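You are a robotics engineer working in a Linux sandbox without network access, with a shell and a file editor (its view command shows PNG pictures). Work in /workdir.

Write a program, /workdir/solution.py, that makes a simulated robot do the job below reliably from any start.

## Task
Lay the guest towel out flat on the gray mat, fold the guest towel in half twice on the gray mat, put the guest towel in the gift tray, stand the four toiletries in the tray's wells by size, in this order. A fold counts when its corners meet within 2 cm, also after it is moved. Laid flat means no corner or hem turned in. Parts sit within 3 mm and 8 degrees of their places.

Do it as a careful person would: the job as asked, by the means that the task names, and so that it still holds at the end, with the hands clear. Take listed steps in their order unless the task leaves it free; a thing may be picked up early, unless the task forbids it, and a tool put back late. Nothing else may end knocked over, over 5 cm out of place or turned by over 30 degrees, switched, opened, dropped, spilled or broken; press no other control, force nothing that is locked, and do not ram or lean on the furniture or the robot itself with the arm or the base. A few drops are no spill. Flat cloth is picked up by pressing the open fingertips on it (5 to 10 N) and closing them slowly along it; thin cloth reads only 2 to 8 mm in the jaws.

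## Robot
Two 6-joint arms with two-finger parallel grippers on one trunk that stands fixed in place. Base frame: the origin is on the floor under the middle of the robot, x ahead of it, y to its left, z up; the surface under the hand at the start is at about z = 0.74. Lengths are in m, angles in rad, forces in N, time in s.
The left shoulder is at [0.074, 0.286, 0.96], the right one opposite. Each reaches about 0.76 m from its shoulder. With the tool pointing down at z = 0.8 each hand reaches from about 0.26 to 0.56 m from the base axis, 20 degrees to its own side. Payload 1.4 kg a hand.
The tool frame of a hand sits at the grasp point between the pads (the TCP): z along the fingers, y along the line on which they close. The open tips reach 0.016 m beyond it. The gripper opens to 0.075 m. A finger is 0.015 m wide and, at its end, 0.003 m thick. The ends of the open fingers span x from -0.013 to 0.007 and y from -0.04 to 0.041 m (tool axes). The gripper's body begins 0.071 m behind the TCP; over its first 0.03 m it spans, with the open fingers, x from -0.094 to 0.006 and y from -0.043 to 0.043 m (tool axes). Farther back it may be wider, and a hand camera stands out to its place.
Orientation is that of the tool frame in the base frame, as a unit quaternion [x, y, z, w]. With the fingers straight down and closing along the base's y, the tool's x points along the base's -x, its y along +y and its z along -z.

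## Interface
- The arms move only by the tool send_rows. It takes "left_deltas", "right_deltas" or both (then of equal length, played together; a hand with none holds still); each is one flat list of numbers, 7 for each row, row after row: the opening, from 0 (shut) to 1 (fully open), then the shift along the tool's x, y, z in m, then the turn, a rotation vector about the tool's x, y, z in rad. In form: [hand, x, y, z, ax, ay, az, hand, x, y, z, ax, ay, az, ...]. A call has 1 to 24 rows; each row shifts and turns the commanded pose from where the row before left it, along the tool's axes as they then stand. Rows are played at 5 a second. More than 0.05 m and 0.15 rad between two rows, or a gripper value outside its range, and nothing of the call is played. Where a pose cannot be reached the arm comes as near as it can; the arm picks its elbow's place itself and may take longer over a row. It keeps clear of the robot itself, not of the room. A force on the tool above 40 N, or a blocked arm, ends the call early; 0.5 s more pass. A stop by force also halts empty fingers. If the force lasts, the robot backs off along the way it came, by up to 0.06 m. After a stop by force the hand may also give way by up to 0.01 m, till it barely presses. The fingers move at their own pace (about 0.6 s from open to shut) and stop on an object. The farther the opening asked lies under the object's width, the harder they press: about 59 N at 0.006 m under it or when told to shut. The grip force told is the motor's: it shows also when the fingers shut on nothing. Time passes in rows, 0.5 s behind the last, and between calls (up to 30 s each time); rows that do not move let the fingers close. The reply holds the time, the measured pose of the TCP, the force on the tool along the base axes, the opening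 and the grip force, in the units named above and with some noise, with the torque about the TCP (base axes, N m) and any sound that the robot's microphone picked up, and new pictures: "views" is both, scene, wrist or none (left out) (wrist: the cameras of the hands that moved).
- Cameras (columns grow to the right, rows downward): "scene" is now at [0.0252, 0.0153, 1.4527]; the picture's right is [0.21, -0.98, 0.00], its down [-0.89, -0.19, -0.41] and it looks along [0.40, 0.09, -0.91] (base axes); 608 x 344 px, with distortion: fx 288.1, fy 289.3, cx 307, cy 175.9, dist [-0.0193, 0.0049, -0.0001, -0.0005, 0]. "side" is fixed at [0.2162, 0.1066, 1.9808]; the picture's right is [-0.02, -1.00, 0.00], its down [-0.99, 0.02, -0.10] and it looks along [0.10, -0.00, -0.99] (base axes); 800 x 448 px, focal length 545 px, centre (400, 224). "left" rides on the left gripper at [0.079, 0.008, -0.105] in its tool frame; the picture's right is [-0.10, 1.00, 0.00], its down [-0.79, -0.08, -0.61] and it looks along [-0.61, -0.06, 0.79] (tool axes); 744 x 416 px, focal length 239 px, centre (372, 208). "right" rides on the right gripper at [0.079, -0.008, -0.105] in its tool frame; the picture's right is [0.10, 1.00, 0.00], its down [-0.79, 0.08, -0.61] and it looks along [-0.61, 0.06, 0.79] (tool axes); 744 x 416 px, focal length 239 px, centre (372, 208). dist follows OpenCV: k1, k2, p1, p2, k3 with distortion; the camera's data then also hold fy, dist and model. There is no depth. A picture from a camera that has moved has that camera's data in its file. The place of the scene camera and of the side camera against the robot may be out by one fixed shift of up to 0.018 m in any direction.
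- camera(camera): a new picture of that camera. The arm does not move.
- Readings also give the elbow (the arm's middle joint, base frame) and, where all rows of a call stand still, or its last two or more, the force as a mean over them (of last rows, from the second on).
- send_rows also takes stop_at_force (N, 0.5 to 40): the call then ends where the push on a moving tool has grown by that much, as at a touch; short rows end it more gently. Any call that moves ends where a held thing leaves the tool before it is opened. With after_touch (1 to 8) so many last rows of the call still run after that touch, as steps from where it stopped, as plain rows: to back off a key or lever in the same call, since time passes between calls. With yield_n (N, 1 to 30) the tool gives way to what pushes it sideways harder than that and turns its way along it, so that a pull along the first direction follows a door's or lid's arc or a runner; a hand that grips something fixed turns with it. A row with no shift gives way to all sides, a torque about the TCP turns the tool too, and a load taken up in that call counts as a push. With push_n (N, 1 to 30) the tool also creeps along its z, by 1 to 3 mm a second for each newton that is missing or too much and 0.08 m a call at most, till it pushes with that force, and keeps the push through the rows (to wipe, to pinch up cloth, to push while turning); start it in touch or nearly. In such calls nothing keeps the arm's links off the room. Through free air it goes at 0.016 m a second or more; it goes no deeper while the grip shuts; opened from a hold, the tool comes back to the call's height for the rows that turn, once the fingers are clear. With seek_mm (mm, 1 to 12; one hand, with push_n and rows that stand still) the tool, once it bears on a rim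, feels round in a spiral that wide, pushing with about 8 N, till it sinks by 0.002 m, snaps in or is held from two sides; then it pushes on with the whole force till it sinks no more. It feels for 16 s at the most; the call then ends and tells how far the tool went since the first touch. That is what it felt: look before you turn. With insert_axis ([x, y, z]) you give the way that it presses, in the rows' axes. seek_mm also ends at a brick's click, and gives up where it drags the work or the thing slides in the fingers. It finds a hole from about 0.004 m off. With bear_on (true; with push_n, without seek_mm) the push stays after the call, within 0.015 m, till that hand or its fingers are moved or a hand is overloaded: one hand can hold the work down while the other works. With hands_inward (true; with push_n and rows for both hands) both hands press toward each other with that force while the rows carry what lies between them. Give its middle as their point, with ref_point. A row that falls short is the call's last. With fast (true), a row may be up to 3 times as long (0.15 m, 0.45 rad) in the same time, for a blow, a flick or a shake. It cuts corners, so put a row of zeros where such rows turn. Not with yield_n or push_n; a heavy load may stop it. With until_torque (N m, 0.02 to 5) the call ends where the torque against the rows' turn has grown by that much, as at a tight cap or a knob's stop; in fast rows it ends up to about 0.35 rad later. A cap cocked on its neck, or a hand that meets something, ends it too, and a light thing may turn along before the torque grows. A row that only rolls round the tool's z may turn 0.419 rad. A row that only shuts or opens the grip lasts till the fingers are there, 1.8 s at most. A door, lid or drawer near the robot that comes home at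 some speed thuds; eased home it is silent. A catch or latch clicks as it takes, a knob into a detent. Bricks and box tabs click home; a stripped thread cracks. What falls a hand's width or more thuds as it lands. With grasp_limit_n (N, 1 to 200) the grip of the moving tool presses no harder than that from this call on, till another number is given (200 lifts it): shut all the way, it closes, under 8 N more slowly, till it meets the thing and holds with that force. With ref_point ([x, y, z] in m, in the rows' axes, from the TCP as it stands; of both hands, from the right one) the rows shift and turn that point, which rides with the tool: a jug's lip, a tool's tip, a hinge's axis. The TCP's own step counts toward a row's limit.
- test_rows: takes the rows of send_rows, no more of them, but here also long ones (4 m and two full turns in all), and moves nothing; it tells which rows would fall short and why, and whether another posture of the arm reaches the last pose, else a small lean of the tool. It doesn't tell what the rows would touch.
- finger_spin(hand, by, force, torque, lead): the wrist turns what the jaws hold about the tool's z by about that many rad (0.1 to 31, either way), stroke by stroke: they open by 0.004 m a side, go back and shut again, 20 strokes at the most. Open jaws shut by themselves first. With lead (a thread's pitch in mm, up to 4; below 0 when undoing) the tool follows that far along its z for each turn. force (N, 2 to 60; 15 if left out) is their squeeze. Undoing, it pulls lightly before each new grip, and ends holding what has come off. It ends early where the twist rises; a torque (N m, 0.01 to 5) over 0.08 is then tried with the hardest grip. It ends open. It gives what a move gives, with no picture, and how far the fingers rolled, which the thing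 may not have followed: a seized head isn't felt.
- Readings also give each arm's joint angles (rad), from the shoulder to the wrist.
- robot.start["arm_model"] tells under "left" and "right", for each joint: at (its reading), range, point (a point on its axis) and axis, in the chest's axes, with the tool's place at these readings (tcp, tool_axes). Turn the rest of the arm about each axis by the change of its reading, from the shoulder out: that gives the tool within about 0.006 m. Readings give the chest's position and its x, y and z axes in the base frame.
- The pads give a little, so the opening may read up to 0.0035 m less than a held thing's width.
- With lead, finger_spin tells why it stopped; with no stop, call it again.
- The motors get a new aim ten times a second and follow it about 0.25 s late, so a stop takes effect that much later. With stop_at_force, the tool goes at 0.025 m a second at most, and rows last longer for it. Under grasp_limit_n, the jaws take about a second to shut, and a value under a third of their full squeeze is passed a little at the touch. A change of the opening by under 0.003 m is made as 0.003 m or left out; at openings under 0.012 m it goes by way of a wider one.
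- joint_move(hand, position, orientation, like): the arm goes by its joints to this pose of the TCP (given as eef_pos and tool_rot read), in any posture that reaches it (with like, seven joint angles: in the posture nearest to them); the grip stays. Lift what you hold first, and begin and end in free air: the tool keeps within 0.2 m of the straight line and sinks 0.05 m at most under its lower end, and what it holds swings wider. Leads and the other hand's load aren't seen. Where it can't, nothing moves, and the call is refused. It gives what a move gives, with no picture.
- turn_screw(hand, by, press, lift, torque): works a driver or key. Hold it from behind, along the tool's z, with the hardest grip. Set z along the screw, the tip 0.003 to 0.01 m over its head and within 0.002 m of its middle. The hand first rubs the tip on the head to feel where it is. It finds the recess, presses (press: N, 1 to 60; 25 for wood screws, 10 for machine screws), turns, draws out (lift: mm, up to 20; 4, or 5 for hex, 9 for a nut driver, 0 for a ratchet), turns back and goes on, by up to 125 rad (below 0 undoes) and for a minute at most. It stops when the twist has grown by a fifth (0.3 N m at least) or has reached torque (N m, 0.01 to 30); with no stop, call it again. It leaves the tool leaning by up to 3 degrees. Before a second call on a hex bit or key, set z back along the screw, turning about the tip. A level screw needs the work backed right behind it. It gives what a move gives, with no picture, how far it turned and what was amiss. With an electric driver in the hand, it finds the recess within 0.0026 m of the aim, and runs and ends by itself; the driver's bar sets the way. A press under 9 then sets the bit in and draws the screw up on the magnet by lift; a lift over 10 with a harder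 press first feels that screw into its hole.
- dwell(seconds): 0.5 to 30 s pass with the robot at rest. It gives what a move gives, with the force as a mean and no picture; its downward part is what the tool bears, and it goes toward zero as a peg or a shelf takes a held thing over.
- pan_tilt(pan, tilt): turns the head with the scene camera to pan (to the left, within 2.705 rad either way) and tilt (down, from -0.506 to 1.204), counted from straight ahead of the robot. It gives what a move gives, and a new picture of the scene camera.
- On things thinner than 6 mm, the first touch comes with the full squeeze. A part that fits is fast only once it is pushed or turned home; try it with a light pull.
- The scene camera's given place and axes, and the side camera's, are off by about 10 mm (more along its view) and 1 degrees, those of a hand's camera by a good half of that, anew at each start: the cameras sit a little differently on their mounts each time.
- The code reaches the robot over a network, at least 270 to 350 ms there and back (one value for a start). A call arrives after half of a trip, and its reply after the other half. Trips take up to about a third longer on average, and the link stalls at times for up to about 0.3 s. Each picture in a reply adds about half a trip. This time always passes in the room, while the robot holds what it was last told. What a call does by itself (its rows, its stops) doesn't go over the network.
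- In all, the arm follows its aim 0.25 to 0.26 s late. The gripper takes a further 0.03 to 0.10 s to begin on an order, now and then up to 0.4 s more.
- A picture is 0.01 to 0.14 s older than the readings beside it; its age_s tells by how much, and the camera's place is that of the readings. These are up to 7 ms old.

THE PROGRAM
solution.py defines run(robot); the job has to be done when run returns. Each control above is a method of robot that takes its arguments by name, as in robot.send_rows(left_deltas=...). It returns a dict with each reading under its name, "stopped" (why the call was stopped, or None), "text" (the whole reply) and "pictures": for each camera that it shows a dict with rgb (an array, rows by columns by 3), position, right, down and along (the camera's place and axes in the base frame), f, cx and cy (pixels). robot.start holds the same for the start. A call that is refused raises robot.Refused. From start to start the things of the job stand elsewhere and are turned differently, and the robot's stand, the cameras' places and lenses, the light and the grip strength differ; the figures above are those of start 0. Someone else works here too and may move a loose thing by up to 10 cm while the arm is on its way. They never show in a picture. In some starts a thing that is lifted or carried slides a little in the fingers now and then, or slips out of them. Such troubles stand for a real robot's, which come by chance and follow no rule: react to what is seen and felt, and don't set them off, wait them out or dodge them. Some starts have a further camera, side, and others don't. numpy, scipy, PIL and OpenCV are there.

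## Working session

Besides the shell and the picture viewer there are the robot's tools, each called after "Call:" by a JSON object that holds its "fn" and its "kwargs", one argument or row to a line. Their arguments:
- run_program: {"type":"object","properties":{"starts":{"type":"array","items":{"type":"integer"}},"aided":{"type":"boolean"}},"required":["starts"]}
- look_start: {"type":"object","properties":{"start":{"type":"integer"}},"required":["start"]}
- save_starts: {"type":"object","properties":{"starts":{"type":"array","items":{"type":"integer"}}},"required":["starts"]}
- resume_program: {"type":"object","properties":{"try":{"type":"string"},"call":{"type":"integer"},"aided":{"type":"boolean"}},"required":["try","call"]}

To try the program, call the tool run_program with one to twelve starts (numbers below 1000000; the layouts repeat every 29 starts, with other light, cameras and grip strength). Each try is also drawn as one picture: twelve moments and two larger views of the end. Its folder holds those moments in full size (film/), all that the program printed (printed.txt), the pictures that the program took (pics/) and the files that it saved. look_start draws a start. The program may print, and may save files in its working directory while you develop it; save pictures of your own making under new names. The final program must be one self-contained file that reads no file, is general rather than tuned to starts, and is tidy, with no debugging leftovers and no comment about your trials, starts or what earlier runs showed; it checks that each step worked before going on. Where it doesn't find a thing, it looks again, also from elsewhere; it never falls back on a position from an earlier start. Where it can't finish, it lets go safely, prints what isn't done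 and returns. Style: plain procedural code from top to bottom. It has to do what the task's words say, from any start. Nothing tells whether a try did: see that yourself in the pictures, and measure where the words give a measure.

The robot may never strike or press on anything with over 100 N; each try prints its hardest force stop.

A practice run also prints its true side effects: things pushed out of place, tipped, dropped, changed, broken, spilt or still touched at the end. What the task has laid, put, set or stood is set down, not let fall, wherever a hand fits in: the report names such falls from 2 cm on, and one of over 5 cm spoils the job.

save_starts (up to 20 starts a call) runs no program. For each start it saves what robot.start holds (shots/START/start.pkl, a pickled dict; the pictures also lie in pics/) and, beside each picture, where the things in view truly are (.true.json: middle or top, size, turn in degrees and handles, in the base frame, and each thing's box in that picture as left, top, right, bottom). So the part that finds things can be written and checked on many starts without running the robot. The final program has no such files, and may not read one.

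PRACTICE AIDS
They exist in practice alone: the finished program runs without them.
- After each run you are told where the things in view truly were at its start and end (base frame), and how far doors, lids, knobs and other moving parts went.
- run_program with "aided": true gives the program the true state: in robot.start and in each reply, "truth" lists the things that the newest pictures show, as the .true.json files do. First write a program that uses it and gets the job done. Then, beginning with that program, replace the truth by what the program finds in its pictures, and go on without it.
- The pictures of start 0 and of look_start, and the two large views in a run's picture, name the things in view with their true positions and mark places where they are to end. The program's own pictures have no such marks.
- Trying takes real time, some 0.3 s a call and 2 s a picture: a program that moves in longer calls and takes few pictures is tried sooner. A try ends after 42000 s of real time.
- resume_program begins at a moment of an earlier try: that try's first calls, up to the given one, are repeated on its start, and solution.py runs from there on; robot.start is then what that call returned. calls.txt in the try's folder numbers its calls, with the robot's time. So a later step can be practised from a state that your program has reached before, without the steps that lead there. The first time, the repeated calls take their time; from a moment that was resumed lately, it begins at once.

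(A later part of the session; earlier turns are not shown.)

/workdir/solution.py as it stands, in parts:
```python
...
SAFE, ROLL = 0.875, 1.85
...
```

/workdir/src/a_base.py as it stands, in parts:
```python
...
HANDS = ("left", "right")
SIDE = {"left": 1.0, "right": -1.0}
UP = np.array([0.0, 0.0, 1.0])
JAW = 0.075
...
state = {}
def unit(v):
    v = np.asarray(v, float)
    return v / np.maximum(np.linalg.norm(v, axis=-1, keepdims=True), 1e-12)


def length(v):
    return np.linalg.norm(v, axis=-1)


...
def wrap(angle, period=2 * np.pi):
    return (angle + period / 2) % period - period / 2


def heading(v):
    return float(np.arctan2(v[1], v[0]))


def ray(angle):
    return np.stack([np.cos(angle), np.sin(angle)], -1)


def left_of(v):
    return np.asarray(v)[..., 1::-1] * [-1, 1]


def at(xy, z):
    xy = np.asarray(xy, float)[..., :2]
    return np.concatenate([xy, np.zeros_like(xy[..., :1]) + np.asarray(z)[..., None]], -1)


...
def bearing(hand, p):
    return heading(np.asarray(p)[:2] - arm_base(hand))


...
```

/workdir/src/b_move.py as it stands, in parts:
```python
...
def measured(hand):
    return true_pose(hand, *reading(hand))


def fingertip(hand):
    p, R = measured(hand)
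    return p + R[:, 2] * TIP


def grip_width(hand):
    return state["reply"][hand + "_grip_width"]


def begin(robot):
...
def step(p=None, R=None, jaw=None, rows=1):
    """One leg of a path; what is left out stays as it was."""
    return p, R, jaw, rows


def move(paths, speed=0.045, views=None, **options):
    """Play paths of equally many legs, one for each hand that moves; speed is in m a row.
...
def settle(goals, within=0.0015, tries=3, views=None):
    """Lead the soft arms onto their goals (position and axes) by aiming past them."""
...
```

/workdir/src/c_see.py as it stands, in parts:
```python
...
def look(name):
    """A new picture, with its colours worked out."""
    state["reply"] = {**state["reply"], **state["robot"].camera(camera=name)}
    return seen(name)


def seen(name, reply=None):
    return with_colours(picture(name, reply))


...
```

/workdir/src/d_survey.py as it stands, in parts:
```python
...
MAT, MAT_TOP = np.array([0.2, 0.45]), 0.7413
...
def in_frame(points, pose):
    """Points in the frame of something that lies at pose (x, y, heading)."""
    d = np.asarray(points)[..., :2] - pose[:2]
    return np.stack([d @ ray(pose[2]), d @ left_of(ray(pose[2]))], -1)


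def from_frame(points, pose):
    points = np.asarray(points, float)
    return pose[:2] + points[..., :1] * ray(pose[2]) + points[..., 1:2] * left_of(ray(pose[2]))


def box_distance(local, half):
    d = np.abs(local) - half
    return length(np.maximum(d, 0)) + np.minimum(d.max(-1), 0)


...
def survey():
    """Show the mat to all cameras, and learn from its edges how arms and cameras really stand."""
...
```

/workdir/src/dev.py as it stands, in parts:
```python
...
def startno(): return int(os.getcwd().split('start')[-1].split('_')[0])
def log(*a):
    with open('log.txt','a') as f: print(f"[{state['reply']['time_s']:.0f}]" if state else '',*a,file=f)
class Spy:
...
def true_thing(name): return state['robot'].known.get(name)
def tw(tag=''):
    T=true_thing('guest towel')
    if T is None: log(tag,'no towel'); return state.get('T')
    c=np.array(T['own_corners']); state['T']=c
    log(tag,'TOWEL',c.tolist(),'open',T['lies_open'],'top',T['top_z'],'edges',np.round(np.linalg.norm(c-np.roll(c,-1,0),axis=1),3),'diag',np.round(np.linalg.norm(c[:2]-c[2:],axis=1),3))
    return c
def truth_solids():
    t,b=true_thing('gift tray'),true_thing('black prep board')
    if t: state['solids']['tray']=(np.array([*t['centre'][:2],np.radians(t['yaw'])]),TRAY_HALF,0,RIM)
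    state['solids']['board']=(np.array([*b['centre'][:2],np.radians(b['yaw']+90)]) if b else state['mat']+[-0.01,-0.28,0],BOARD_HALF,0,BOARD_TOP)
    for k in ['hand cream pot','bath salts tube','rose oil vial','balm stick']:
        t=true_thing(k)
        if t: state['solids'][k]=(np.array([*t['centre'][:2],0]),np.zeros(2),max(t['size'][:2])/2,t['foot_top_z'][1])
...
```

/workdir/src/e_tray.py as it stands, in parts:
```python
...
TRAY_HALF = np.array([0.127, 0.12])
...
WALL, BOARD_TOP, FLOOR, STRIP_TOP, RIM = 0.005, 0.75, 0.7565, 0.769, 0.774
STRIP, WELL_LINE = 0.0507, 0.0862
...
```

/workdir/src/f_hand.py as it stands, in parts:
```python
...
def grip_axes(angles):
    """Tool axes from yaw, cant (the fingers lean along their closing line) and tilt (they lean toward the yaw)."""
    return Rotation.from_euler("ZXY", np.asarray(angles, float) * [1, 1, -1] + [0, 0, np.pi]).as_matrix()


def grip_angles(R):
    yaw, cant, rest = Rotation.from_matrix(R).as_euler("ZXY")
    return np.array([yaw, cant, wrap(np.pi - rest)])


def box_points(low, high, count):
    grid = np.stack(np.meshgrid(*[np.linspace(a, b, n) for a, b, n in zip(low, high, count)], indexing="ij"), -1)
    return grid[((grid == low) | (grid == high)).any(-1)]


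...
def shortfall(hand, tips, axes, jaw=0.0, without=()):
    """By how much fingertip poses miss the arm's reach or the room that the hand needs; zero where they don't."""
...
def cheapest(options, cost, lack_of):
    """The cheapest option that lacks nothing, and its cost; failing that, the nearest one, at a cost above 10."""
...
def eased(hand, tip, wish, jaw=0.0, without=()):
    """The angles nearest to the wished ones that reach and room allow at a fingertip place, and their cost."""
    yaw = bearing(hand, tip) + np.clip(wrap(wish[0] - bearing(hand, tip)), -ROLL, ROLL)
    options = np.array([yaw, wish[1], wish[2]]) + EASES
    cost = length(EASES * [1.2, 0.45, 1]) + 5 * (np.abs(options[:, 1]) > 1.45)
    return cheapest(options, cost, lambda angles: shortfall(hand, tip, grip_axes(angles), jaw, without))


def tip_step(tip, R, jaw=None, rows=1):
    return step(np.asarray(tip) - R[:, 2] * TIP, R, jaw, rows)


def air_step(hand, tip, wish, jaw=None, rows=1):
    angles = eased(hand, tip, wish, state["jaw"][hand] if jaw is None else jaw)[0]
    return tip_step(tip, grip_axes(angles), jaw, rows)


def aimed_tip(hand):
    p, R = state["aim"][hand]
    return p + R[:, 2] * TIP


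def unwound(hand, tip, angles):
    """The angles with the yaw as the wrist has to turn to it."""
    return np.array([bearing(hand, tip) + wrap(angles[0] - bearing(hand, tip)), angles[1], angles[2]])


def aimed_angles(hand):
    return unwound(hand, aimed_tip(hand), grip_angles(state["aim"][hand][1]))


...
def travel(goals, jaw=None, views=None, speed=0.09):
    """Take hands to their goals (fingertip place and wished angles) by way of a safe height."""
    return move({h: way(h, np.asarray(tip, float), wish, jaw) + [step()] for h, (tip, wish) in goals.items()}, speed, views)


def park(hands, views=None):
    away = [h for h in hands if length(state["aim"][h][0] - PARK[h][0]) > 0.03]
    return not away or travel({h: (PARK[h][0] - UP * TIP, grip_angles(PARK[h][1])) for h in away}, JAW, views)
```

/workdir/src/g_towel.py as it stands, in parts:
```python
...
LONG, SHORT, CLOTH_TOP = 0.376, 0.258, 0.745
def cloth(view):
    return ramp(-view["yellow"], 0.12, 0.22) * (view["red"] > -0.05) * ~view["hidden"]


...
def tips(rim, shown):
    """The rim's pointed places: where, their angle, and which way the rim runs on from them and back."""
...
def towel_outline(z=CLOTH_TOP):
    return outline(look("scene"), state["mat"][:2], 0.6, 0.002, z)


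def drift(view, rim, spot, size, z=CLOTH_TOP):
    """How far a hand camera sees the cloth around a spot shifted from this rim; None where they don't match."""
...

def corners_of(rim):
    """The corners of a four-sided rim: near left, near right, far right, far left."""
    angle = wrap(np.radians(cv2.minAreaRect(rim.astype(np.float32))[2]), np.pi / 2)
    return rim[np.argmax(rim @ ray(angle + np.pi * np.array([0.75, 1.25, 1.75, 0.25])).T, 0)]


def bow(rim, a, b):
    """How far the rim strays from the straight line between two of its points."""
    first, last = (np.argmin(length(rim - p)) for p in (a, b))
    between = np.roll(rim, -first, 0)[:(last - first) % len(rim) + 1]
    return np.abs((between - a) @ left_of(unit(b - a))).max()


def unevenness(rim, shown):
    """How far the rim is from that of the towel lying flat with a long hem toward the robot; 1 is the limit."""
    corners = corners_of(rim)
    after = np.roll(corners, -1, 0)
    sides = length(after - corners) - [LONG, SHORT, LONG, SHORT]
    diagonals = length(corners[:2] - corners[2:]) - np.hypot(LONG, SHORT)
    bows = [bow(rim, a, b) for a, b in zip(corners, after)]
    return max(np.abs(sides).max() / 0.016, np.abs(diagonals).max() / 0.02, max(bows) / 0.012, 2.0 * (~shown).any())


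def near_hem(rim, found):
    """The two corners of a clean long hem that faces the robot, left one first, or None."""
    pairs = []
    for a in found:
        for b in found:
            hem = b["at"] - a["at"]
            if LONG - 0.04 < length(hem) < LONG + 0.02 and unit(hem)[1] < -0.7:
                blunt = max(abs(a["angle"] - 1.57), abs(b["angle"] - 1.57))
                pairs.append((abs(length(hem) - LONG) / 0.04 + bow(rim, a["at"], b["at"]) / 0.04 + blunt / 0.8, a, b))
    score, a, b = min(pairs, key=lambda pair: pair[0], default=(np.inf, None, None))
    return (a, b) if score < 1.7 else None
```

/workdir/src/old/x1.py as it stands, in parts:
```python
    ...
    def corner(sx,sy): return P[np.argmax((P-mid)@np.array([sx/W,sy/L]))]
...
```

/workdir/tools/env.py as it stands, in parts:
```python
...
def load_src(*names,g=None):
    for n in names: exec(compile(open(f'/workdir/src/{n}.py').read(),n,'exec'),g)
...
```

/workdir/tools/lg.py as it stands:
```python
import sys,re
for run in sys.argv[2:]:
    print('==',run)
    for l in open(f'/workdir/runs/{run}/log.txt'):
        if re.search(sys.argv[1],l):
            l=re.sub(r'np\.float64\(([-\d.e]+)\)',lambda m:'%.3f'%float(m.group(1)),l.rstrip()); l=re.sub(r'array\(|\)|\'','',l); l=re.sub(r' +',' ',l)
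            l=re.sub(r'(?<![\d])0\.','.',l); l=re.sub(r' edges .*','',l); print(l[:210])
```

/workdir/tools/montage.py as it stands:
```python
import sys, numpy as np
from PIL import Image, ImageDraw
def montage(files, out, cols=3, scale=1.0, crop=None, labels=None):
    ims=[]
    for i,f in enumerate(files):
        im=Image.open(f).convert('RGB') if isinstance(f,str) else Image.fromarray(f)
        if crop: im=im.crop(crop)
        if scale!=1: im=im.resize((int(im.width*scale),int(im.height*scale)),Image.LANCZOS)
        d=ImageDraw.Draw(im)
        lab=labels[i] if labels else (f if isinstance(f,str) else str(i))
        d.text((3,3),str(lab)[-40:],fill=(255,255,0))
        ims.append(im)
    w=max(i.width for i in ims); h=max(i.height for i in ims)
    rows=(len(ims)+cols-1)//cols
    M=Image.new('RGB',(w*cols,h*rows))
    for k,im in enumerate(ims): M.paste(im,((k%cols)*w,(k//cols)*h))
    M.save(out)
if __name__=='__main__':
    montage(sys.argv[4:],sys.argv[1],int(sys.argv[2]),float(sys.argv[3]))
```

View /workdir/tmp/a.png

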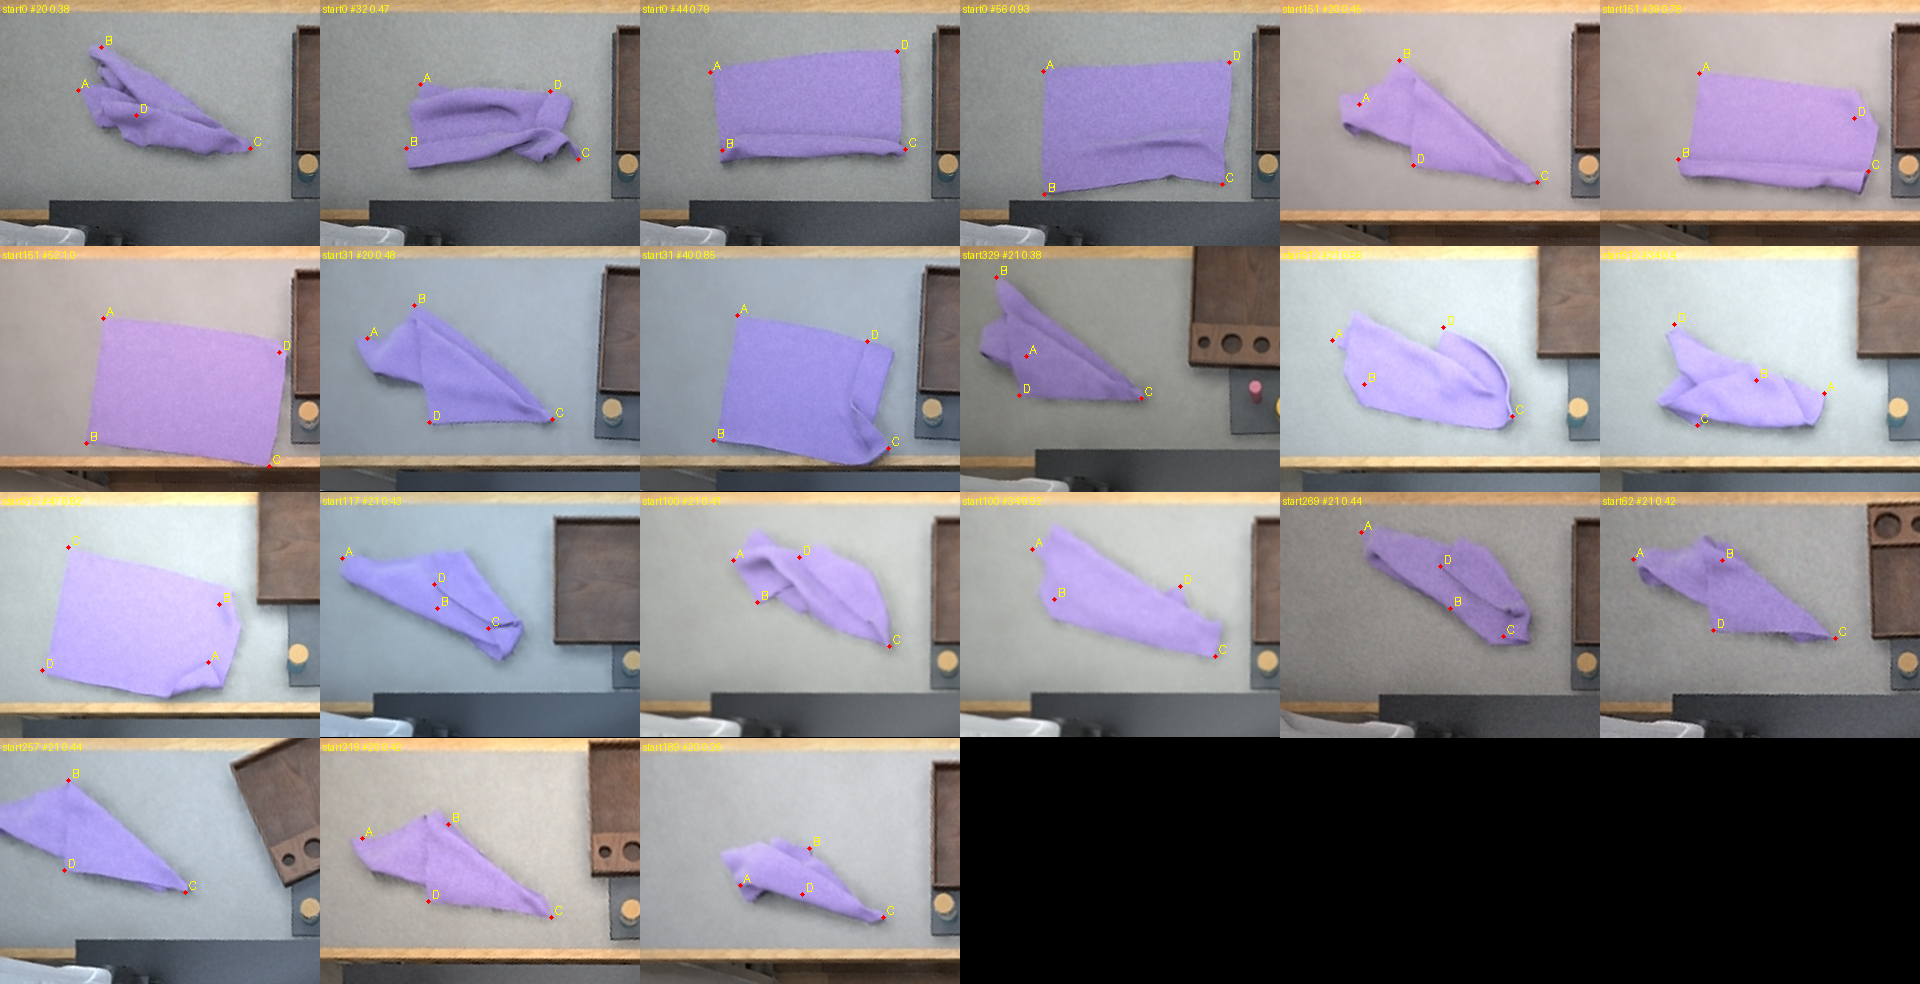

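```bash
cd /workdir; cat tmp/tips.py | head -40; python - <<'E'
import pickle
d=pickle.load(open('/workdir/tmp/rims.pkl','rb')); print(type(d),len(d)); e=d[0]; print([type(x) if hasattr(x,'shape') else x for x in e] if not isinstance(e,dict) else e.keys())
E
python tools/lg.py 'TOWEL|down|clos|tilt' 014_start0
```

```text
import sys; sys.path.insert(0,'tools')
from viz import *; from montage import montage
exec(open('src/a_base.py').read())
def find_tips(rgb):
    v=cv2.GaussianBlur(rgb.astype(np.float32),(0,0),0.7).max(2)
    finger=np.median(v[255:285,270:295])
    tips=[]
    for x0,x1 in((265,365),(385,485)):
        roi=v[140:260,x0:x1]
        light=np.percentile(roi,80); dark=np.percentile(roi,10)
        m=roi<dark+0.45*(light-dark)
        lab,n=ndimage.label(m)
        ids=lab[-1][lab[-1]>0]
        if len(ids)==0: return None
        m=lab==np.bincount(ids).argmax()
        ys,xs=np.nonzero(m)
        top=ys.min()
        if top==0: return None
        x=xs[ys<=top+2].mean()
        col=ndimage.map_coordinates(roi,[np.arange(top-4,top+4.01,0.1),np.full(81,x)],order=1)
        y=top-4+0.1*np.argmax(col<(col[0]+col[-1])/2)
        tips.append((x+x0,y+140))
    return np.array(tips)
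res=[]
for i in range(40):
  s=pickle.load(open(f'shots/{i}/start.pkl','rb'))
  for h in HANDS:
    pic=s['pictures'][h]
    t=find_tips(pic['rgb'])
    if t is None: continue
    R=Rotation.from_quat(s[h+'_tool_rot']).as_matrix();p=np.array(s[h+'_eef_pos'])
    C=R.T@np.c_[pic['right'],pic['down'],pic['along']];c=R.T@(pic['position']-p)
    d=np.c_[(t-[pic['cx'],pic['cy']])/pic['f'],[1,1]]@C.T
    # solve s1*d1 - s0*d0 = (0,w,0)
    sol,*_=np.linalg.lstsq(np.c_[-d[0],d[1]],np.array([0,0.077,0]),rcond=None)
    mid=c+(sol[0]*d[0]+sol[1]*d[1])/2
    rr=np.linalg.norm(sol[1]*d[1]-sol[0]*d[0]-[0,0.077,0])
    res.append([*mid,rr])
    if i<6: print(i,h,t.round(1).tolist(),np.round(mid*1000,1),round(rr*1000,2),c.round(4))
res=np.array(res)*1000;ok=res[:,3]<1.5;print(ok.sum(),len(ok),np.median(res[ok],0),res[ok].mean(0),res[ok].std(0))
<class 'list'> 87
['008_start0', 7, <class 'numpy.ndarray'>, <class 'numpy.ndarray'>, <class 'numpy.ndarray'>, 0.31, <class 'numpy.ndarray'>]
== 014_start0
[223] start TOWEL [[.455, .454, .746], [.447, .447, .754], [.521, .115, .747], [.495, .082, .743]] open .5 top .767
[223] tilt (.0, .400
[232] down [.0036 .0017 .0018]
[234] closing [ .0092 -.0031 .0016] (.0909710235179347, [.3984, .1367]
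[236] closed [ .0109 -.002 .0024] (.07531099855923273, [.3986, .2148]
[237] up TOWEL [[.454, .454, .747], [.446, .447, .754], [.527, .133, .765], [.503, .085, .743]] open .5 top .779
[240] there TOWEL [[.455, .447, .747], [.447, .439, .754], [.501, .104, .752], [.503, .087, .743]] open .5 top .771
[242] adjusted TOWEL [[.455, .447, .747], [.447, .439, .754], [.506, .083, .754], [.505, .08, .743]] open .51 top .765
[242] tilt (-.012, .000
[249] down [.0018 .0002 .0049] (.11351321575146338, [-.0054, .0008]
[253] closed [ .0011 -.0022 .0052] (.11162081529342642, [-.0082, -.0174]
[255] half TOWEL [[.466, .398, .747], [.46, .379, .754], [.513, .137, .754], [.512, .134, .743]] open .37 top .847
[257] lifted TOWEL [[.484, .283, .762], [.472, .277, .788], [.51, .248, .779], [.496, .255, .763]] open .1 top .961
[260] hung TOWEL [[.429, .395, .754], [.417, .388, .783], [.454, .362, .77], [.439, .368, .755]] open .09 top .954
[262] touched TOWEL [[.428, .377, .748], [.42, .358, .76], [.457, .33, .745], [.436, .368, .743]] open .17 top .877
[265] laid TOWEL [[.431, .342, .748], [.426, .317, .763], [.463, .301, .746], [.438, .338, .743]] open .26 top .793
[267] fold2 TOWEL [[.431, .342, .748], [.426, .317, .763], [.463, .301, .746], [.438, .338, .743]] open .29 top .789
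[270] fold2b TOWEL [[.431, .342, .748], [.426, .317, .763], [.463, .301, .746], [.438, .338, .743]] open .29 top .789
[270] tilt (-.145, .400
[278] down [.0026 .0019 .0056]
[283] closing [ .0101 -.0002 .0035] (.03436230784001618, [.3853, .4145]
[285] closed [ .0106 -.0007 .0042] (.03639147424082926, [.3851, .4185]
[288] lifted TOWEL [[.429, .338, .784], [.428, .336, .816], [.447, .317, .774], [.43, .326, .77]] open .1 top .977
[292] hung TOWEL [[.552, -.114, .775], [.554, -.11, .806], [.532, -.108, .753], [.541, -.094, .753]] open .1 top .962
[295] touched TOWEL [[.552, -.108, .782], [.528, -.105, .796], [.551, -.106, .757], [.563, -.09, .763]] open .22 top .874
[297] laid TOWEL [[.506, -.099, .779], [.481, -.097, .781], [.513, -.098, .771], [.518, -.078, .779]] open .25 top .809
[300] in TOWEL [[.506, -.1, .778], [.481, -.097, .781], [.513, -.098, .771], [.518, -.078, .779]] open .26 top .809
[302] end TOWEL [[.506, -.1, .778], [.481, -.097, .781], [.513, -.098, .771], [.518, -.078, .779]] open .26 top .809
```

```bash
cd /workdir; python - <<'E'
s=open('src/g_towel.py').read()
a=s.index('def corners_of(rim):'); b=s.index('def near_hem')
new='''def bow(rim, a, b):
    """How far the rim strays from the straight line between two of its points."""
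    first, last = (np.argmin(length(rim - p)) for p in (a, b))
    between = np.roll(rim, -first, 0)[:(last - first) % len(rim) + 1]
    return np.abs((between - a) @ left_of(unit(b - a))).max()


def corners_of(rim):
    """Where the sides of a four-sided rim meet: near left, near right, far right, far left."""
    angle = wrap(np.radians(cv2.minAreaRect(rim.astype(np.float32))[2]), np.pi / 2)
    corners = []
    for k in np.argmax(rim @ ray(angle + np.pi * np.array([0.75, 1.25, 1.75, 0.25])).T, 0):
        around = np.roll(rim, -k, 0)
        sides = [cv2.fitLine(part.astype(np.float32), cv2.DIST_L2, 0, 1e-4, 1e-4)[:, 0] for part in (around[7:35], around[-34:-6])]
        normals = np.array([left_of(side[:2]) for side in sides])
        square = abs(np.linalg.det(normals)) > 0.7
        corners.append(np.linalg.solve(normals, [n @ side[2:] for n, side in zip(normals, sides)]) if square else rim[k])
    return np.array(corners, float)


def unevenness(rim, shown, size):
    """How far the rim is from a rectangle of this size (ahead, sideways); 1 is the limit."""
    corners = corners_of(rim)
    after = np.roll(corners, -1, 0)
    sides = length(after - corners) - np.tile(size[::-1], 2)
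    diagonals = length(corners[:2] - corners[2:]) - length(size)
    cut = cKDTree(rim).query(corners)[0]
    bows = [bow(rim, a, b) for a, b in zip(corners, after)]
    return np.array([np.abs(sides).max() / 0.018, np.abs(diagonals).max() / 0.022, cut.max() / 0.012, max(bows) / 0.016, 2.0 * (~shown).any()])


'''
open('src/g_towel.py','w').write(s[:a]+new+s[b:])
E
cat > tmp/t3.py <<'E'
import sys; sys.path.insert(0,'/workdir/tools')
from env import *
load_src('a_base','b_move','c_see','d_survey','e_tray','f_hand','g_towel',g=globals())
for run,n,rim,shown,c,op,*rest in pickle.load(open('/workdir/tmp/rims.pkl','rb')):
    if op<0.75: continue
    k=corners_of(rim); d=[np.round((c[np.argmin(length(c[:,:2]-p)),:2]-p)*1000).astype(int).tolist() for p in k]
    print(run,n,op,unevenness(rim,shown,np.array([SHORT,LONG])).round(2),d,length(k-np.roll(k,-1,0)).round(3))
E
python tmp/t3.py
```

```text
008_start0 44 0.79 [3.98 1.7  0.31 0.7  0.  ] [[21, -6], [5, -7], [-2, 3], [-7, 3]] [0.364 0.209 0.376 0.186]
008_start0 56 0.93 [0.76 1.26 0.52 1.31 0.  ] [[-2, -1], [-2, 7], [-4, 3], [-7, 4]] [0.362 0.246 0.371 0.252]
008_start0 72 0.96 [1.28 1.13 0.36 0.5  0.  ] [[-3, -2], [-2, 2], [-1, 4], [-2, 6]] [0.38  0.252 0.353 0.247]
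008_start151 39 0.78 [3.49 2.35 1.89 2.58 0.  ] [[25, -29], [38, -16], [-57, 1], [-1, 1]] [0.386 0.207 0.313 0.216]
008_start151 52 1.0 [0.46 0.66 0.93 0.64 0.  ] [[-2, -1], [-1, -4], [-20, 14], [0, 1]] [0.368 0.25  0.369 0.251]
008_start151 68 0.98 [0.73 0.7  0.84 0.75 0.  ] [[-3, 0], [0, -4], [-18, 13], [-1, 1]] [0.364 0.251 0.369 0.245]
008_start151 80 0.98 [0.9  0.88 0.91 1.11 0.  ] [[0, -5], [-4, -2], [-21, 16], [-1, 2]] [0.371 0.242 0.369 0.246]
008_start31 40 0.85 [2.96 2.26 0.7  2.49 0.  ] [[1, 1], [-6, 2], [10, 54], [2, 1]] [0.354 0.205 0.323 0.254]
008_start31 57 0.85 [2.95 2.06 0.98 1.07 0.  ] [[0, 1], [27, -29], [6, 56], [2, 0]] [0.33  0.256 0.323 0.246]
008_start312 47 0.92 [3.39 2.18 0.49 1.95 0.  ] [[5, -2], [48, 27], [-32, 17], [6, 7]] [0.362 0.197 0.321 0.255]
```

```bash
cd /workdir; python - <<'E'
s=open('src/g_towel.py').read()
s=s.replace('''    sides = length(after - corners) - np.tile(size[::-1], 2)
    diagonals = length(corners[:2] - corners[2:]) - length(size)
''','''    sides = length(after - corners) - np.tile(size[::-1] - 0.007, 2)
    diagonals = length(corners[:2] - corners[2:]) - length(size - 0.007)
''').replace("np.abs(sides).max() / 0.018, np.abs(diagonals).max() / 0.022, cut.max() / 0.012, max(bows) / 0.016","np.abs(sides).max() / 0.015, np.abs(diagonals).max() / 0.018, cut.max() / 0.0088, max(bows) / 0.016")
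open('src/g_towel.py','w').write(s)
E
cat > src/h_cloth.py <<'E'

# ---------------------------------------------------------------- gripping cloth

DEPTH, INSET = 0.026, 0.02
TURNS = np.stack(np.meshgrid(np.linspace(-1, 1, 9), np.arange(-18, 19) * 0.05), -1).reshape(-1, 2)


def nip_job(spot, yaw, jaw, top=CLOTH_TOP, play=0.1, size=0.15):
    """Both fingertips press on the cloth and close, which raises a ridge between them."""
    return dict(spot=np.array(spot), yaw=yaw, jaw=jaw, side=0, rise=0.0, push=8.0, top=top, play=play, tilt=0.0, size=size)


def clamp_job(edge_at, inward, side, depth=DEPTH, rise=0.002, play=0.3, size=0.07):
    """One fingertip holds the cloth down and the other scoops up its edge; the first is on this side of the yaw."""
    return dict(spot=edge_at + inward * depth, yaw=heading(inward) - side * np.pi / 2, jaw=depth + 0.01 + 0.8 * rise,
                side=side, rise=rise, push=3.0, top=CLOTH_TOP + rise, play=play, tilt=0.0, size=size)


def pinch_pose(job, jaw, yaw, tilt):
    """The fingertips' middle and the hand's angles when a pinch has closed to this opening."""
    cant = job["side"] * np.arcsin(job["rise"] / max(jaw, 0.01 + 1.6 * job["rise"]))
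    place = job["spot"] - job["side"] * left_of(ray(yaw)) * jaw * np.cos(cant) / 2
    return at(place, MAT_TOP + job["rise"] / 2 + 0.007 * np.abs(np.sin(tilt))), np.stack([yaw, cant + 0 * yaw, tilt], -1)


def pinch_turn(hand, job):
    """The yaw and tilt that reach and room allow for a pinch, and their cost."""
    def lack_of(turns):
        poses = [(jaw, *pinch_pose(job, jaw, *turns.T)) for jaw in (job["jaw"], 0.008)]
        return sum(shortfall(hand, tip, grip_axes(angles), jaw) for jaw, tip, angles in poses)
    options = TURNS * [job["play"], 1] + [job["yaw"], 0]
    return cheapest(options, length((options - [job["yaw"], job["tilt"]]) * [2, 1]), lack_of)


def holding(hand):
    return state["jaw"][hand] == 0 and grip_width(hand) > 0.0012


def pinch_once(jobs, rim):
    """Returns False where the cloth isn't found as the rim tells, or the way is barred."""
    def pose(hand, jaw, shift):
        tip, angles = pinch_pose(jobs[hand], jaw, *turns[hand])
        return tip + shift, grip_axes(angles)
    turns = {h: pinch_turn(h, job)[0] for h, job in jobs.items()}
    hover = {h: pinch_pose(job, job["jaw"], *turns[h]) for h, job in jobs.items()}
    if not travel({h: (tip + UP * 0.06, angles) for h, (tip, angles) in hover.items()}, JAW, "wrist"):
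        return False
    shifts = {h: drift(seen(h), rim, job["spot"], job["size"], job["top"]) for h, job in jobs.items()}
    log("drift", shifts, turns)
    if any(shift is None for shift in shifts.values()):
        return False
    over = {h: pose(h, job["jaw"], at(shifts[h], job["top"] - MAT_TOP + 0.008)) for h, job in jobs.items()}
    if not move({h: [tip_step(*over[h], job["jaw"], 3)] for h, job in jobs.items()}):
        return False
    settle({h: tip_step(*over[h])[:2] for h in jobs}, 0.002, 2)
    first = next(iter(jobs.values()))
    move({h: [step(rows=8)] for h in jobs}, push_n=first["push"], views=DEV_VIEWS)
    log("down", {h: (fingertip(h) - pose(h, job["jaw"], at(shifts[h], 0.0))[0], grip_angles(measured(h)[1])) for h, job in jobs.items()})
    if first["side"]:
        sunk = {h: aimed_tip(h) - pose(h, job["jaw"], UP * 0.002)[0] for h, job in jobs.items()}
        jaws = np.arange(first["jaw"], 0.0125, -0.004)
        move({h: [tip_step(*pose(h, jaw, sunk[h]), jaw) for jaw in jaws] for h in jobs})
        move({h: [tip_step(*pose(h, 0.008, sunk[h] + UP * 0.0003 * k), 0.0) for k in range(4)] for h in jobs}, views=DEV_VIEWS)
    else:
        move({h: [step(jaw=0.0, rows=6)] for h in jobs}, push_n=first["push"], views=DEV_VIEWS)
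    for hand, job in jobs.items():
        job.update(turn=turns[hand], met=fingertip(hand)[:2] - shifts[hand])
    log("closed", {h: (fingertip(h) - pose(h, 0.008, at(shifts[h], 0.0))[0], grip_width(h)) for h in jobs})
    return True


def pinch(jobs, rim):
    """Grip the cloth, with one more try for a hand that stays empty; returns whether all hands hold it."""
    for _ in range(2):
        empty = {h: job for h, job in jobs.items() if not holding(h)}
        if empty and not pinch_once(empty, rim):
            return False
    return all(holding(h) for h in jobs)


def carry(tracks, speed=0.035, views=None):
    """Lead gripping hands along their tracks (fingertip place and wished angles); returns whether they still hold."""
    moved = move({h: [air_step(h, tip, wish) for tip, wish in track] for h, track in tracks.items()}, speed, views)
    return moved and all(holding(h) for h in tracks)


def laying(end, way, hang, yaw, tilt, floor=MAT_TOP, drag=0.045, low=0.02):
    """The track that brushes hanging cloth down along a way, so that it ends flat behind the fingers."""
    lean = -np.sign(way @ left_of(ray(yaw)))
    stops = [(-hang - drag - 0.01, hang + 0.035, 0.15), (-hang - drag + 0.03, hang, 0.25),
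             (-hang - drag + 0.085, hang - 0.045, 0.3), (-0.02, low + 0.008, 0.5), (0.0, low, 0.5)]
    return [(at(end + way * run, floor + z), (yaw, lean * cant, tilt)) for run, z, cant in stops]


def track_tilt(hand, track, tilt=0.0):
    """The tilt that serves a whole track, and what the track then costs."""
    for tip, (yaw, cant, _) in track:
        tilt = eased(hand, tip, (yaw, cant, tilt), 0.008)[0][2]
    return tilt, max(eased(hand, tip, (yaw, cant, tilt), 0.008)[1] for tip, (yaw, cant, _) in track) + 0.5 * abs(tilt)


def let_go(hands, away=(0.0, 0.0), jaw=0.04):
    """Open the hands and draw them off the cloth."""
    sweep = ((0.003, 0.0, 1), (0.006, 0.002, 2), (0.02, 0.015, 3), (0.025, 0.06, 2))
    move({h: [air_step(h, aimed_tip(h) + at(np.asarray(away) * run, z), aimed_angles(h), jaw, rows) for run, z, rows in sweep]
          for h in hands}, views=DEV_VIEWS)


def put_down(hands):
    """Lower whatever cloth the hands hold onto the mat, and let go."""
    held = [h for h in hands if holding(h)]
    if held:
        carry({h: [(at(from_frame([0.1, SIDE[h] * 0.13], state["place"]), 0.77), aimed_angles(h) * [1, 0, 0])] for h in held})
    let_go(hands)


# ---------------------------------------------------------------- laying the towel flat

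def hem_spot(hand, place):
    return from_frame([0.0, SIDE[hand] * (LONG / 2 - INSET)], place)


def work_place():
    """Where the flat towel lies best for both hands: the middle of its near hem, and the heading across it."""
    mat, options = state["mat"], []
    near = max(0.02 - MAT[0], 0.255 - mat[0])
    for v in np.arange(-0.15, MAT[1] - LONG / 2 - 0.02, 0.01):
        place = np.append(from_frame([near, v], mat), mat[2])
        rim = from_frame(box_points([0, -LONG / 2, 0], [SHORT, LONG / 2, 0], (9, 9, 1))[:, :2], place)
        room = min(box_distance(in_frame(rim, pose), half).min() - rounding for pose, half, rounding, _ in state["solids"].values())
        if room > 0.025 and len(options) < 8:
            jobs = (clamp_job(hem_spot("right", place), ray(mat[2]), -1),
                    nip_job(from_frame([SHORT / 2, INSET - LONG / 2], place), mat[2] + np.pi / 2, 0.04))
            options.append((sum(pinch_turn("right", job)[1] for job in jobs) - 4 * min(room, 0.05) + 2 * v, place))
    log("place", [(round(c, 2), p[1].round(3)) for c, p in options])
    return min(options, key=lambda option: option[0])[1] if options else None


def hem_clamp(tip, onward, side):
    """A clamp on the hem that runs on from a tip, or on the one that runs back from it."""
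    along = tip["on"] if onward else tip["back"]
    return clamp_job(tip["at"] + along * INSET, left_of(along) * (1 if onward else -1), side)


def corner_job(rim, shown):
    """A grip for the left hand on what looks most like a free corner."""
    options = []
    for tip in tips(rim, shown):
        middle = unit(tip["on"] + tip["back"])
        jobs = [hem_clamp(tip, True, 1), hem_clamp(tip, True, -1)]
        if V["grip"] == "nip":
            jobs = [nip_job(tip["at"] + middle * 0.026, heading(middle) + half, 0.04, play=0.4, size=0.07) for half in (0, np.pi)]
        for job in jobs:
            looks = 0.5 * abs(tip["angle"] - 1.45) - 8 * length(tip["at"] - rim.mean(0)) + 3 * tip["at"][0]
            options.append((looks + 0.5 * pinch_turn("left", job)[1] + 0.3 * (job["side"] < 0), job))
    log("corner", [(round(c, 2), j["spot"].round(3), j["side"]) for c, j in options])
    cost, job = min(options, key=lambda option: option[0], default=(np.inf, None))
    return job if cost < 4 else None


def trail(rim, shown):
    """Hang the towel from a corner and trail it out along the near side of the work place; the left hand keeps hold."""
    place, job = state["place"], corner_job(rim, shown)
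    if job is None or not pinch({"left": job}, rim):
        return None
    first = aimed_angles("left")[0]
    last = place[2] + (V["yaw"] if job["side"] >= 0 else np.pi / 2)
    top, end = from_frame([0.09, 0.085 - LONG / 2], place), from_frame([0.03, LONG / 2 + 0.02], place)
    middle, H = rim.mean(0), V["H"]
    track = [(at(job["met"], 0.79), (first, 0, job["turn"][1])), (at(middle, CLOTH_TOP + 0.2), (first, 0, 0))]
    track += [(at(middle + (top - middle) * run, CLOTH_TOP + z * H), (first + (last - first) * run, 0, 0))
              for run, z in ((0.0, 0.8), (0.3, 1), (0.65, 1), (1, 1))]
    if not carry({"left": track}, 0.045, DEV_SCENE):
        return None
    tw("hung")
    track = [(at(top + (end - top) * run, CLOTH_TOP + z), (last, 0, 0))
             for run, z in ((0, min(H, V["down"])), (0.2, 0.27), (0.5, 0.16), (0.8, 0.065), (1, 0.025))]
    return job if carry({"left": track}, 0.04) else None


def second_corner(rim, shown):
    """A grip for the right hand on the corner that lies a long hem away from the left hand."""
    held, options = fingertip("left")[:2], []
    for tip in tips(rim, shown):
        toward = held - tip["at"]
        onward = tip["on"] @ toward > tip["back"] @ toward
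        straight = unit(toward) @ (tip["on"] if onward else tip["back"])
        miss = abs(length(toward) - LONG + INSET + 0.005) / 0.03 + (1 - straight) / 0.2 + abs(tip["angle"] - 1.5) / 0.8
        job = hem_clamp(tip, onward, 1 if onward else -1)
        log("second", tip["at"], round(tip["angle"], 2), round(length(toward), 3), onward, round(straight, 2), round(miss, 2))
        if miss < 2.5:
            options.append((miss + 0.5 * onward + 0.5 * pinch_turn("right", job)[1], job))
    cost, job = min(options, key=lambda option: option[0], default=(np.inf, None))
    return job if cost < 5 else None


def spread():
    """With a long hem in both hands: hang the towel, and lay it down toward the robot."""
    place = state["place"]
    ahead, hang = ray(place[2]), SHORT - DEPTH + 0.005
    span = np.clip(length(fingertip("left") - fingertip("right")) + 0.006, LONG - 2 * INSET - 0.015, LONG - 2 * INSET + 0.008)
    ends = {h: from_frame([DEPTH - 0.005, SIDE[h] * span / 2], place) for h in HANDS}
    yaws = {h: place[2] + np.pi / 2 * (1 if aimed_angles(h)[0] > 0 else -1) for h in HANDS}
    for drag in (0.045, 0.03, 0.015, 0.0):
        fits = {h: track_tilt(h, laying(ends[h], -ahead, hang, yaws[h], 0.0, drag=drag), aimed_angles(h)[2]) for h in HANDS}
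        if max(cost for _, cost in fits.values()) < 10:
            break
    log("spread", span, drag, fits, yaws)
    tracks = {h: laying(ends[h], -ahead, hang, yaws[h], fits[h][0], drag=drag) for h in HANDS}
    lifts = {}
    for hand, ((top, wish), *_) in tracks.items():
        start, angles = aimed_tip(hand), aimed_angles(hand)
        lifts[hand] = [(at(start[:2] + (top - start)[:2] * run, MAT_TOP + z), angles + (wish - angles) * turned)
                       for run, z, turned in ((0.02, 0.05, 0), (0.15, 0.16, 0.5), (0.4, 0.29, 1), (0.8, 0.3, 1))] + [(top, wish)]
    if not carry(lifts, 0.04):
        return False
    move({h: [step(rows=3)] for h in HANDS}, views=DEV_SCENE)
    tw("hung2")
    if not carry(tracks, 0.028, DEV_BOTH):
        return False
    tw("laid")
    let_go(HANDS, -ahead, 0.024)
    return True


def lay_flat():
    """Returns the rim of the towel once it lies flat, or None."""
    for attempt in range(V["attempts"] + 1):
        park(HANDS)
        rim, shown = towel_outline()
        tw(f"look{attempt}")
        if rim is None:
            continue
        uneven = unevenness(rim, shown, np.array([SHORT, LONG]))
        log("uneven", uneven)
        if uneven.max() < 1:
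            return rim
        if attempt == V["attempts"]:
            break
        hem = near_hem(rim, tips(rim, shown))
        jobs = hem and {h: hem_clamp(tip, h == "left", -1) for h, tip in zip(HANDS, hem)}
        if jobs and max(pinch_turn(h, job)[1] for h, job in jobs.items()) < 10:
            log("by hem")
            held = pinch(jobs, rim)
        else:
            held = trail(rim, shown) is not None
            if held:
                rim, shown = towel_outline()
                tw("trailed")
                job = None if rim is None else second_corner(rim, shown)
                held = job is not None and pinch({"right": job}, rim)
        if not (held and spread()):
            log("MISS")
            put_down([h for h in HANDS if state["jaw"][h] == 0] or HANDS)
    return None
E
cat > src/i_fold.py <<'E'


# ---------------------------------------------------------------- folding

def raise_and_lay(jobs, ends, way, hang, rim, jaw, low):
    """Lift the cloth by its middle line so that both halves hang, and lay them down on each other."""
    for hand, job in jobs.items():
        track = laying(ends[hand], way, hang, job["yaw"], 0.0, low=low)
        job["tilt"] = track_tilt(hand, track, pinch_turn(hand, job)[0][1])[0]
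    if not pinch(jobs, rim):
        return False
    lifts, tracks = {}, {}
    for hand, job in jobs.items():
        yaw, tilt = job["turn"]
        start, taut = aimed_tip(hand)[:2], job.get("taut", 0.0)
        lifts[hand] = [(at(start + taut * pull, MAT_TOP + z), (yaw, 0, tilt)) for pull, z in ((0.5, 0.03), (1, 0.09), (1, hang + 0.042))]
        tracks[hand] = laying(ends[hand] + start - job["spot"] + taut, way, hang, yaw, tilt, low=low)
    if not carry(lifts, 0.025, DEV_BOTH):
        return False
    tw("lifted")
    if not carry({h: track[:1] for h, track in tracks.items()}):
        return False
    move({h: [step(rows=2)] for h in jobs}, views=DEV_SCENE)
    tw("hung3")
    if not carry(tracks, 0.022, DEV_SCENE):
        return False
    tw("laid3")
    let_go(list(jobs), way, jaw)
    return True


def first_fold(rim):
    """Fold the near half and the far half onto each other, with the crease toward the robot."""
    near_left, near_right, far_right, far_left = corners_of(rim)
    middles = {"left": (near_left + far_left) / 2, "right": (near_right + far_right) / 2}
    along = unit(middles["left"] - middles["right"])
    jobs, ends = {}, {}
    for hand, middle in middles.items():
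        jobs[hand] = nip_job(middle - SIDE[hand] * along * INSET - left_of(along) * V["off1"], heading(along), V["jaw1"])
        jobs[hand]["taut"] = SIDE[hand] * along * 0.004
        half = length(middles["left"] - middles["right"]) / 2 - INSET
        ends[hand] = from_frame([0.04, SIDE[hand] * half], state["place"])
    return raise_and_lay(jobs, ends, -ray(state["place"][2]), SHORT / 2 - V["jaw1"] / 2 + 0.004, rim, 0.034, 0.016)


def into_tray(side, tilt=0.0):
    """The best track that lays the folded towel into the tray, held as from this side, and its tilt and cost."""
    options = []
    for way in left_of(ray(state["tray"][2])) * np.array([[1], [-1]]):
        end = from_frame([(STRIP - TRAY_HALF[0] + WALL) / 2, 0.0], state["tray"]) + way * 0.075
        yaw = heading(-side * way) - np.pi / 2
        track = laying(end, way, 0.165, yaw, 0.0, FLOOR, 0.02, 0.024)
        steady, cost = track_tilt("left", track, tilt)
        cost += 3 * max(abs(wrap(yaw - bearing("left", end))) - ROLL, 0)
        options.append((cost, steady, way, laying(end, way, 0.165, yaw, steady, FLOOR, 0.02, 0.024)))
    return min(options, key=lambda option: option[0])


def second_fold(rim, side):
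    """Fold the strip's ends onto each other, with the crease at the right (side 1) or at the left (side -1)."""
    corners = corners_of(rim)
    along = unit(corners[0] + corners[3] - corners[1] - corners[2])
    middle = corners.mean(0) + along * side * V["off2"]
    job = nip_job(middle, heading(along) - np.pi / 2, V["jaw2"], 0.751, size=0.21)
    end = from_frame([0.1, -side * 0.08], state["place"])
    return raise_and_lay({"left": job}, {"left": end}, -side * along, LONG / 2 - V["jaw2"] / 2 + 0.004, rim, 0.045, 0.02)


def move_to_tray(rim, side):
    """Take the folded towel by its last crease and lay it into the tray."""
    corners = corners_of(rim)
    inward = unit(corners[0] + corners[3] - corners[1] - corners[2]) * side
    crease = corners.mean(0) + inward * ((rim - corners.mean(0)) @ inward).min()
    job = clamp_job(crease, inward, side, 0.045, 0.011, 0.1, 0.12)
    job["tilt"] = into_tray(side)[1]
    if not pinch({"left": job}, rim):
        return False
    yaw, tilt = job["turn"]
    _, _, way, track = into_tray(side, tilt)
    start, (top, wish) = aimed_tip("left")[:2], track[0]
    lift = [(at(start + inward * run, z), (yaw, side * cant, tilt))
            for run, z, cant in ((0.005, 0.79, 0.4), (0.04, 0.85, 0.3), (0.1, 0.91, 0.15), (0.12, 0.97, 0))]
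    if not carry({"left": lift}, 0.03, DEV_SCENE):
        return False
    tw("lifted4")
    start, first = aimed_tip("left"), aimed_angles("left")
    last = unwound("left", top, wish)
    if not carry({"left": [(start + (at(top, 0.99) - start) * t, first + (last - first) * t) for t in (0.25, 0.5, 0.75, 1)] + track[:1]}, 0.04):
        return False
    move({"left": [step(rows=3)]}, views=DEV_SCENE)
    tw("hung4")
    if not carry({"left": track}, 0.022, DEV_SCENE):
        return False
    tw("laid4")
    let_go(["left"], way * 0.5, 0.045)
    return True
E
cat > src/x5.py <<'E'

DEV_VIEWS,DEV_SCENE,DEV_BOTH='wrist','scene','both'
def run(robot):
    global V
    n=startno(); robot=Spy(robot); begin(robot); v=n//29%12
    grip,H,yaw,down=[('clamp',.47,-1.2,.33),('clamp',.47,-1.2,.38),('clamp',.40,-1.2,.33),('clamp',.34,-1.2,.33),('clamp',.47,-0.6,.35),('clamp',.40,-0.6,.35),
                ('clamp',.47,-1.7,.35),('clamp',.40,-1.7,.35),('nip',.47,-1.2,.35),('nip',.40,-1.2,.35),('nip',.47,-0.4,.35),('nip',.34,-1.2,.33)][v]
    V=dict(grip=grip,H=H,yaw=yaw,down=down,attempts=3,off1=0.0,off2=0.0,jaw1=(0.04,0.05,0.032)[v%3],jaw2=(0.06,0.05)[v%2]); log(V)
    ok=survey(); log('survey',ok,state.get('mat'),state.get('caltray'),true_thing('gift tray'))
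    truth_solids(); state['tray']=state['solids']['tray'][0]
    state['place']=work_place(); log('place',state['place'])
    rim=lay_flat()
    if rim is None: return
    log('FLAT')
    if not first_fold(rim): return log('MISS')
    park(HANDS); rim,shown=towel_outline(0.749); c=tw('fold1'); log('uneven',unevenness(rim,shown,np.array([SHORT/2,LONG])),corners_of(rim))
    side=min((1,-1),key=lambda s:into_tray(s)[0]); log('side',side,[into_tray(s)[:2] for s in(1,-1)])
    if not second_fold(rim,side): return log('MISS')
    park(HANDS); rim,shown=towel_outline(0.757); c=tw('fold2'); log('uneven',unevenness(rim,shown,np.array([SHORT/2,LONG/2])),corners_of(rim))
    if not move_to_tray(rim,side): return log('MISS')
    park(HANDS); look('scene'); tw('moved'); log('tray',in_frame(state['T'],state['tray']))
E
cat src/dev.py | grep -n "^def\|^class" | head -20; grep -n "towel(s)" -A8 tools/fake.py | head -12
```

```text
5:def startno(): return int(os.getcwd().split('start')[-1].split('_')[0])
6:def log(*a):
8:class Spy:
32:def true_thing(name): return state['robot'].known.get(name)
33:def tw(tag=''):
39:def truth_solids():
46:def next_job():
51:def restore(run):
63:def play(legs,**k):
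15:    def towel(s):
16-        k=s.releases; o=s.mat-[0.371,0.19] if k==0 else s.m.state['place'][:2]-[0.242,0.3 if k==1 else 0.362]
17-        if k==0: c=np.array([[0.353,0.488],[0.325,0.331],[0.294,0.279],[0.407,0.476]])+o; P=np.array([[0.294,0.279],[0.42,0.3],[0.505,0.407],[0.353,0.488],[0.325,0.331]])+o
18-        elif k==1: c=np.array([[0.45,0.47],[0.52,0.40],[0.27,0.13],[0.28,0.38]])+o; P=c
19-        elif k==2: c=np.array([[0.5,0.55],[0.242,0.55],[0.242,0.174],[0.5,0.174]])+o; P=c
20-        elif k==3: c=np.array([[0.5,0.55],[0.5,0.55],[0.5,0.174],[0.5,0.174]])+o; P=np.array([[0.5,0.55],[0.37,0.55],[0.37,0.174],[0.5,0.174]])+o
21-        else: c=np.array([[0.5,0.174]]*4)+o; P=np.array([[0.5,0.36],[0.37,0.36],[0.37,0.174],[0.5,0.174]])+o
22-        return c,P
23-    def render(s,name,r):
```

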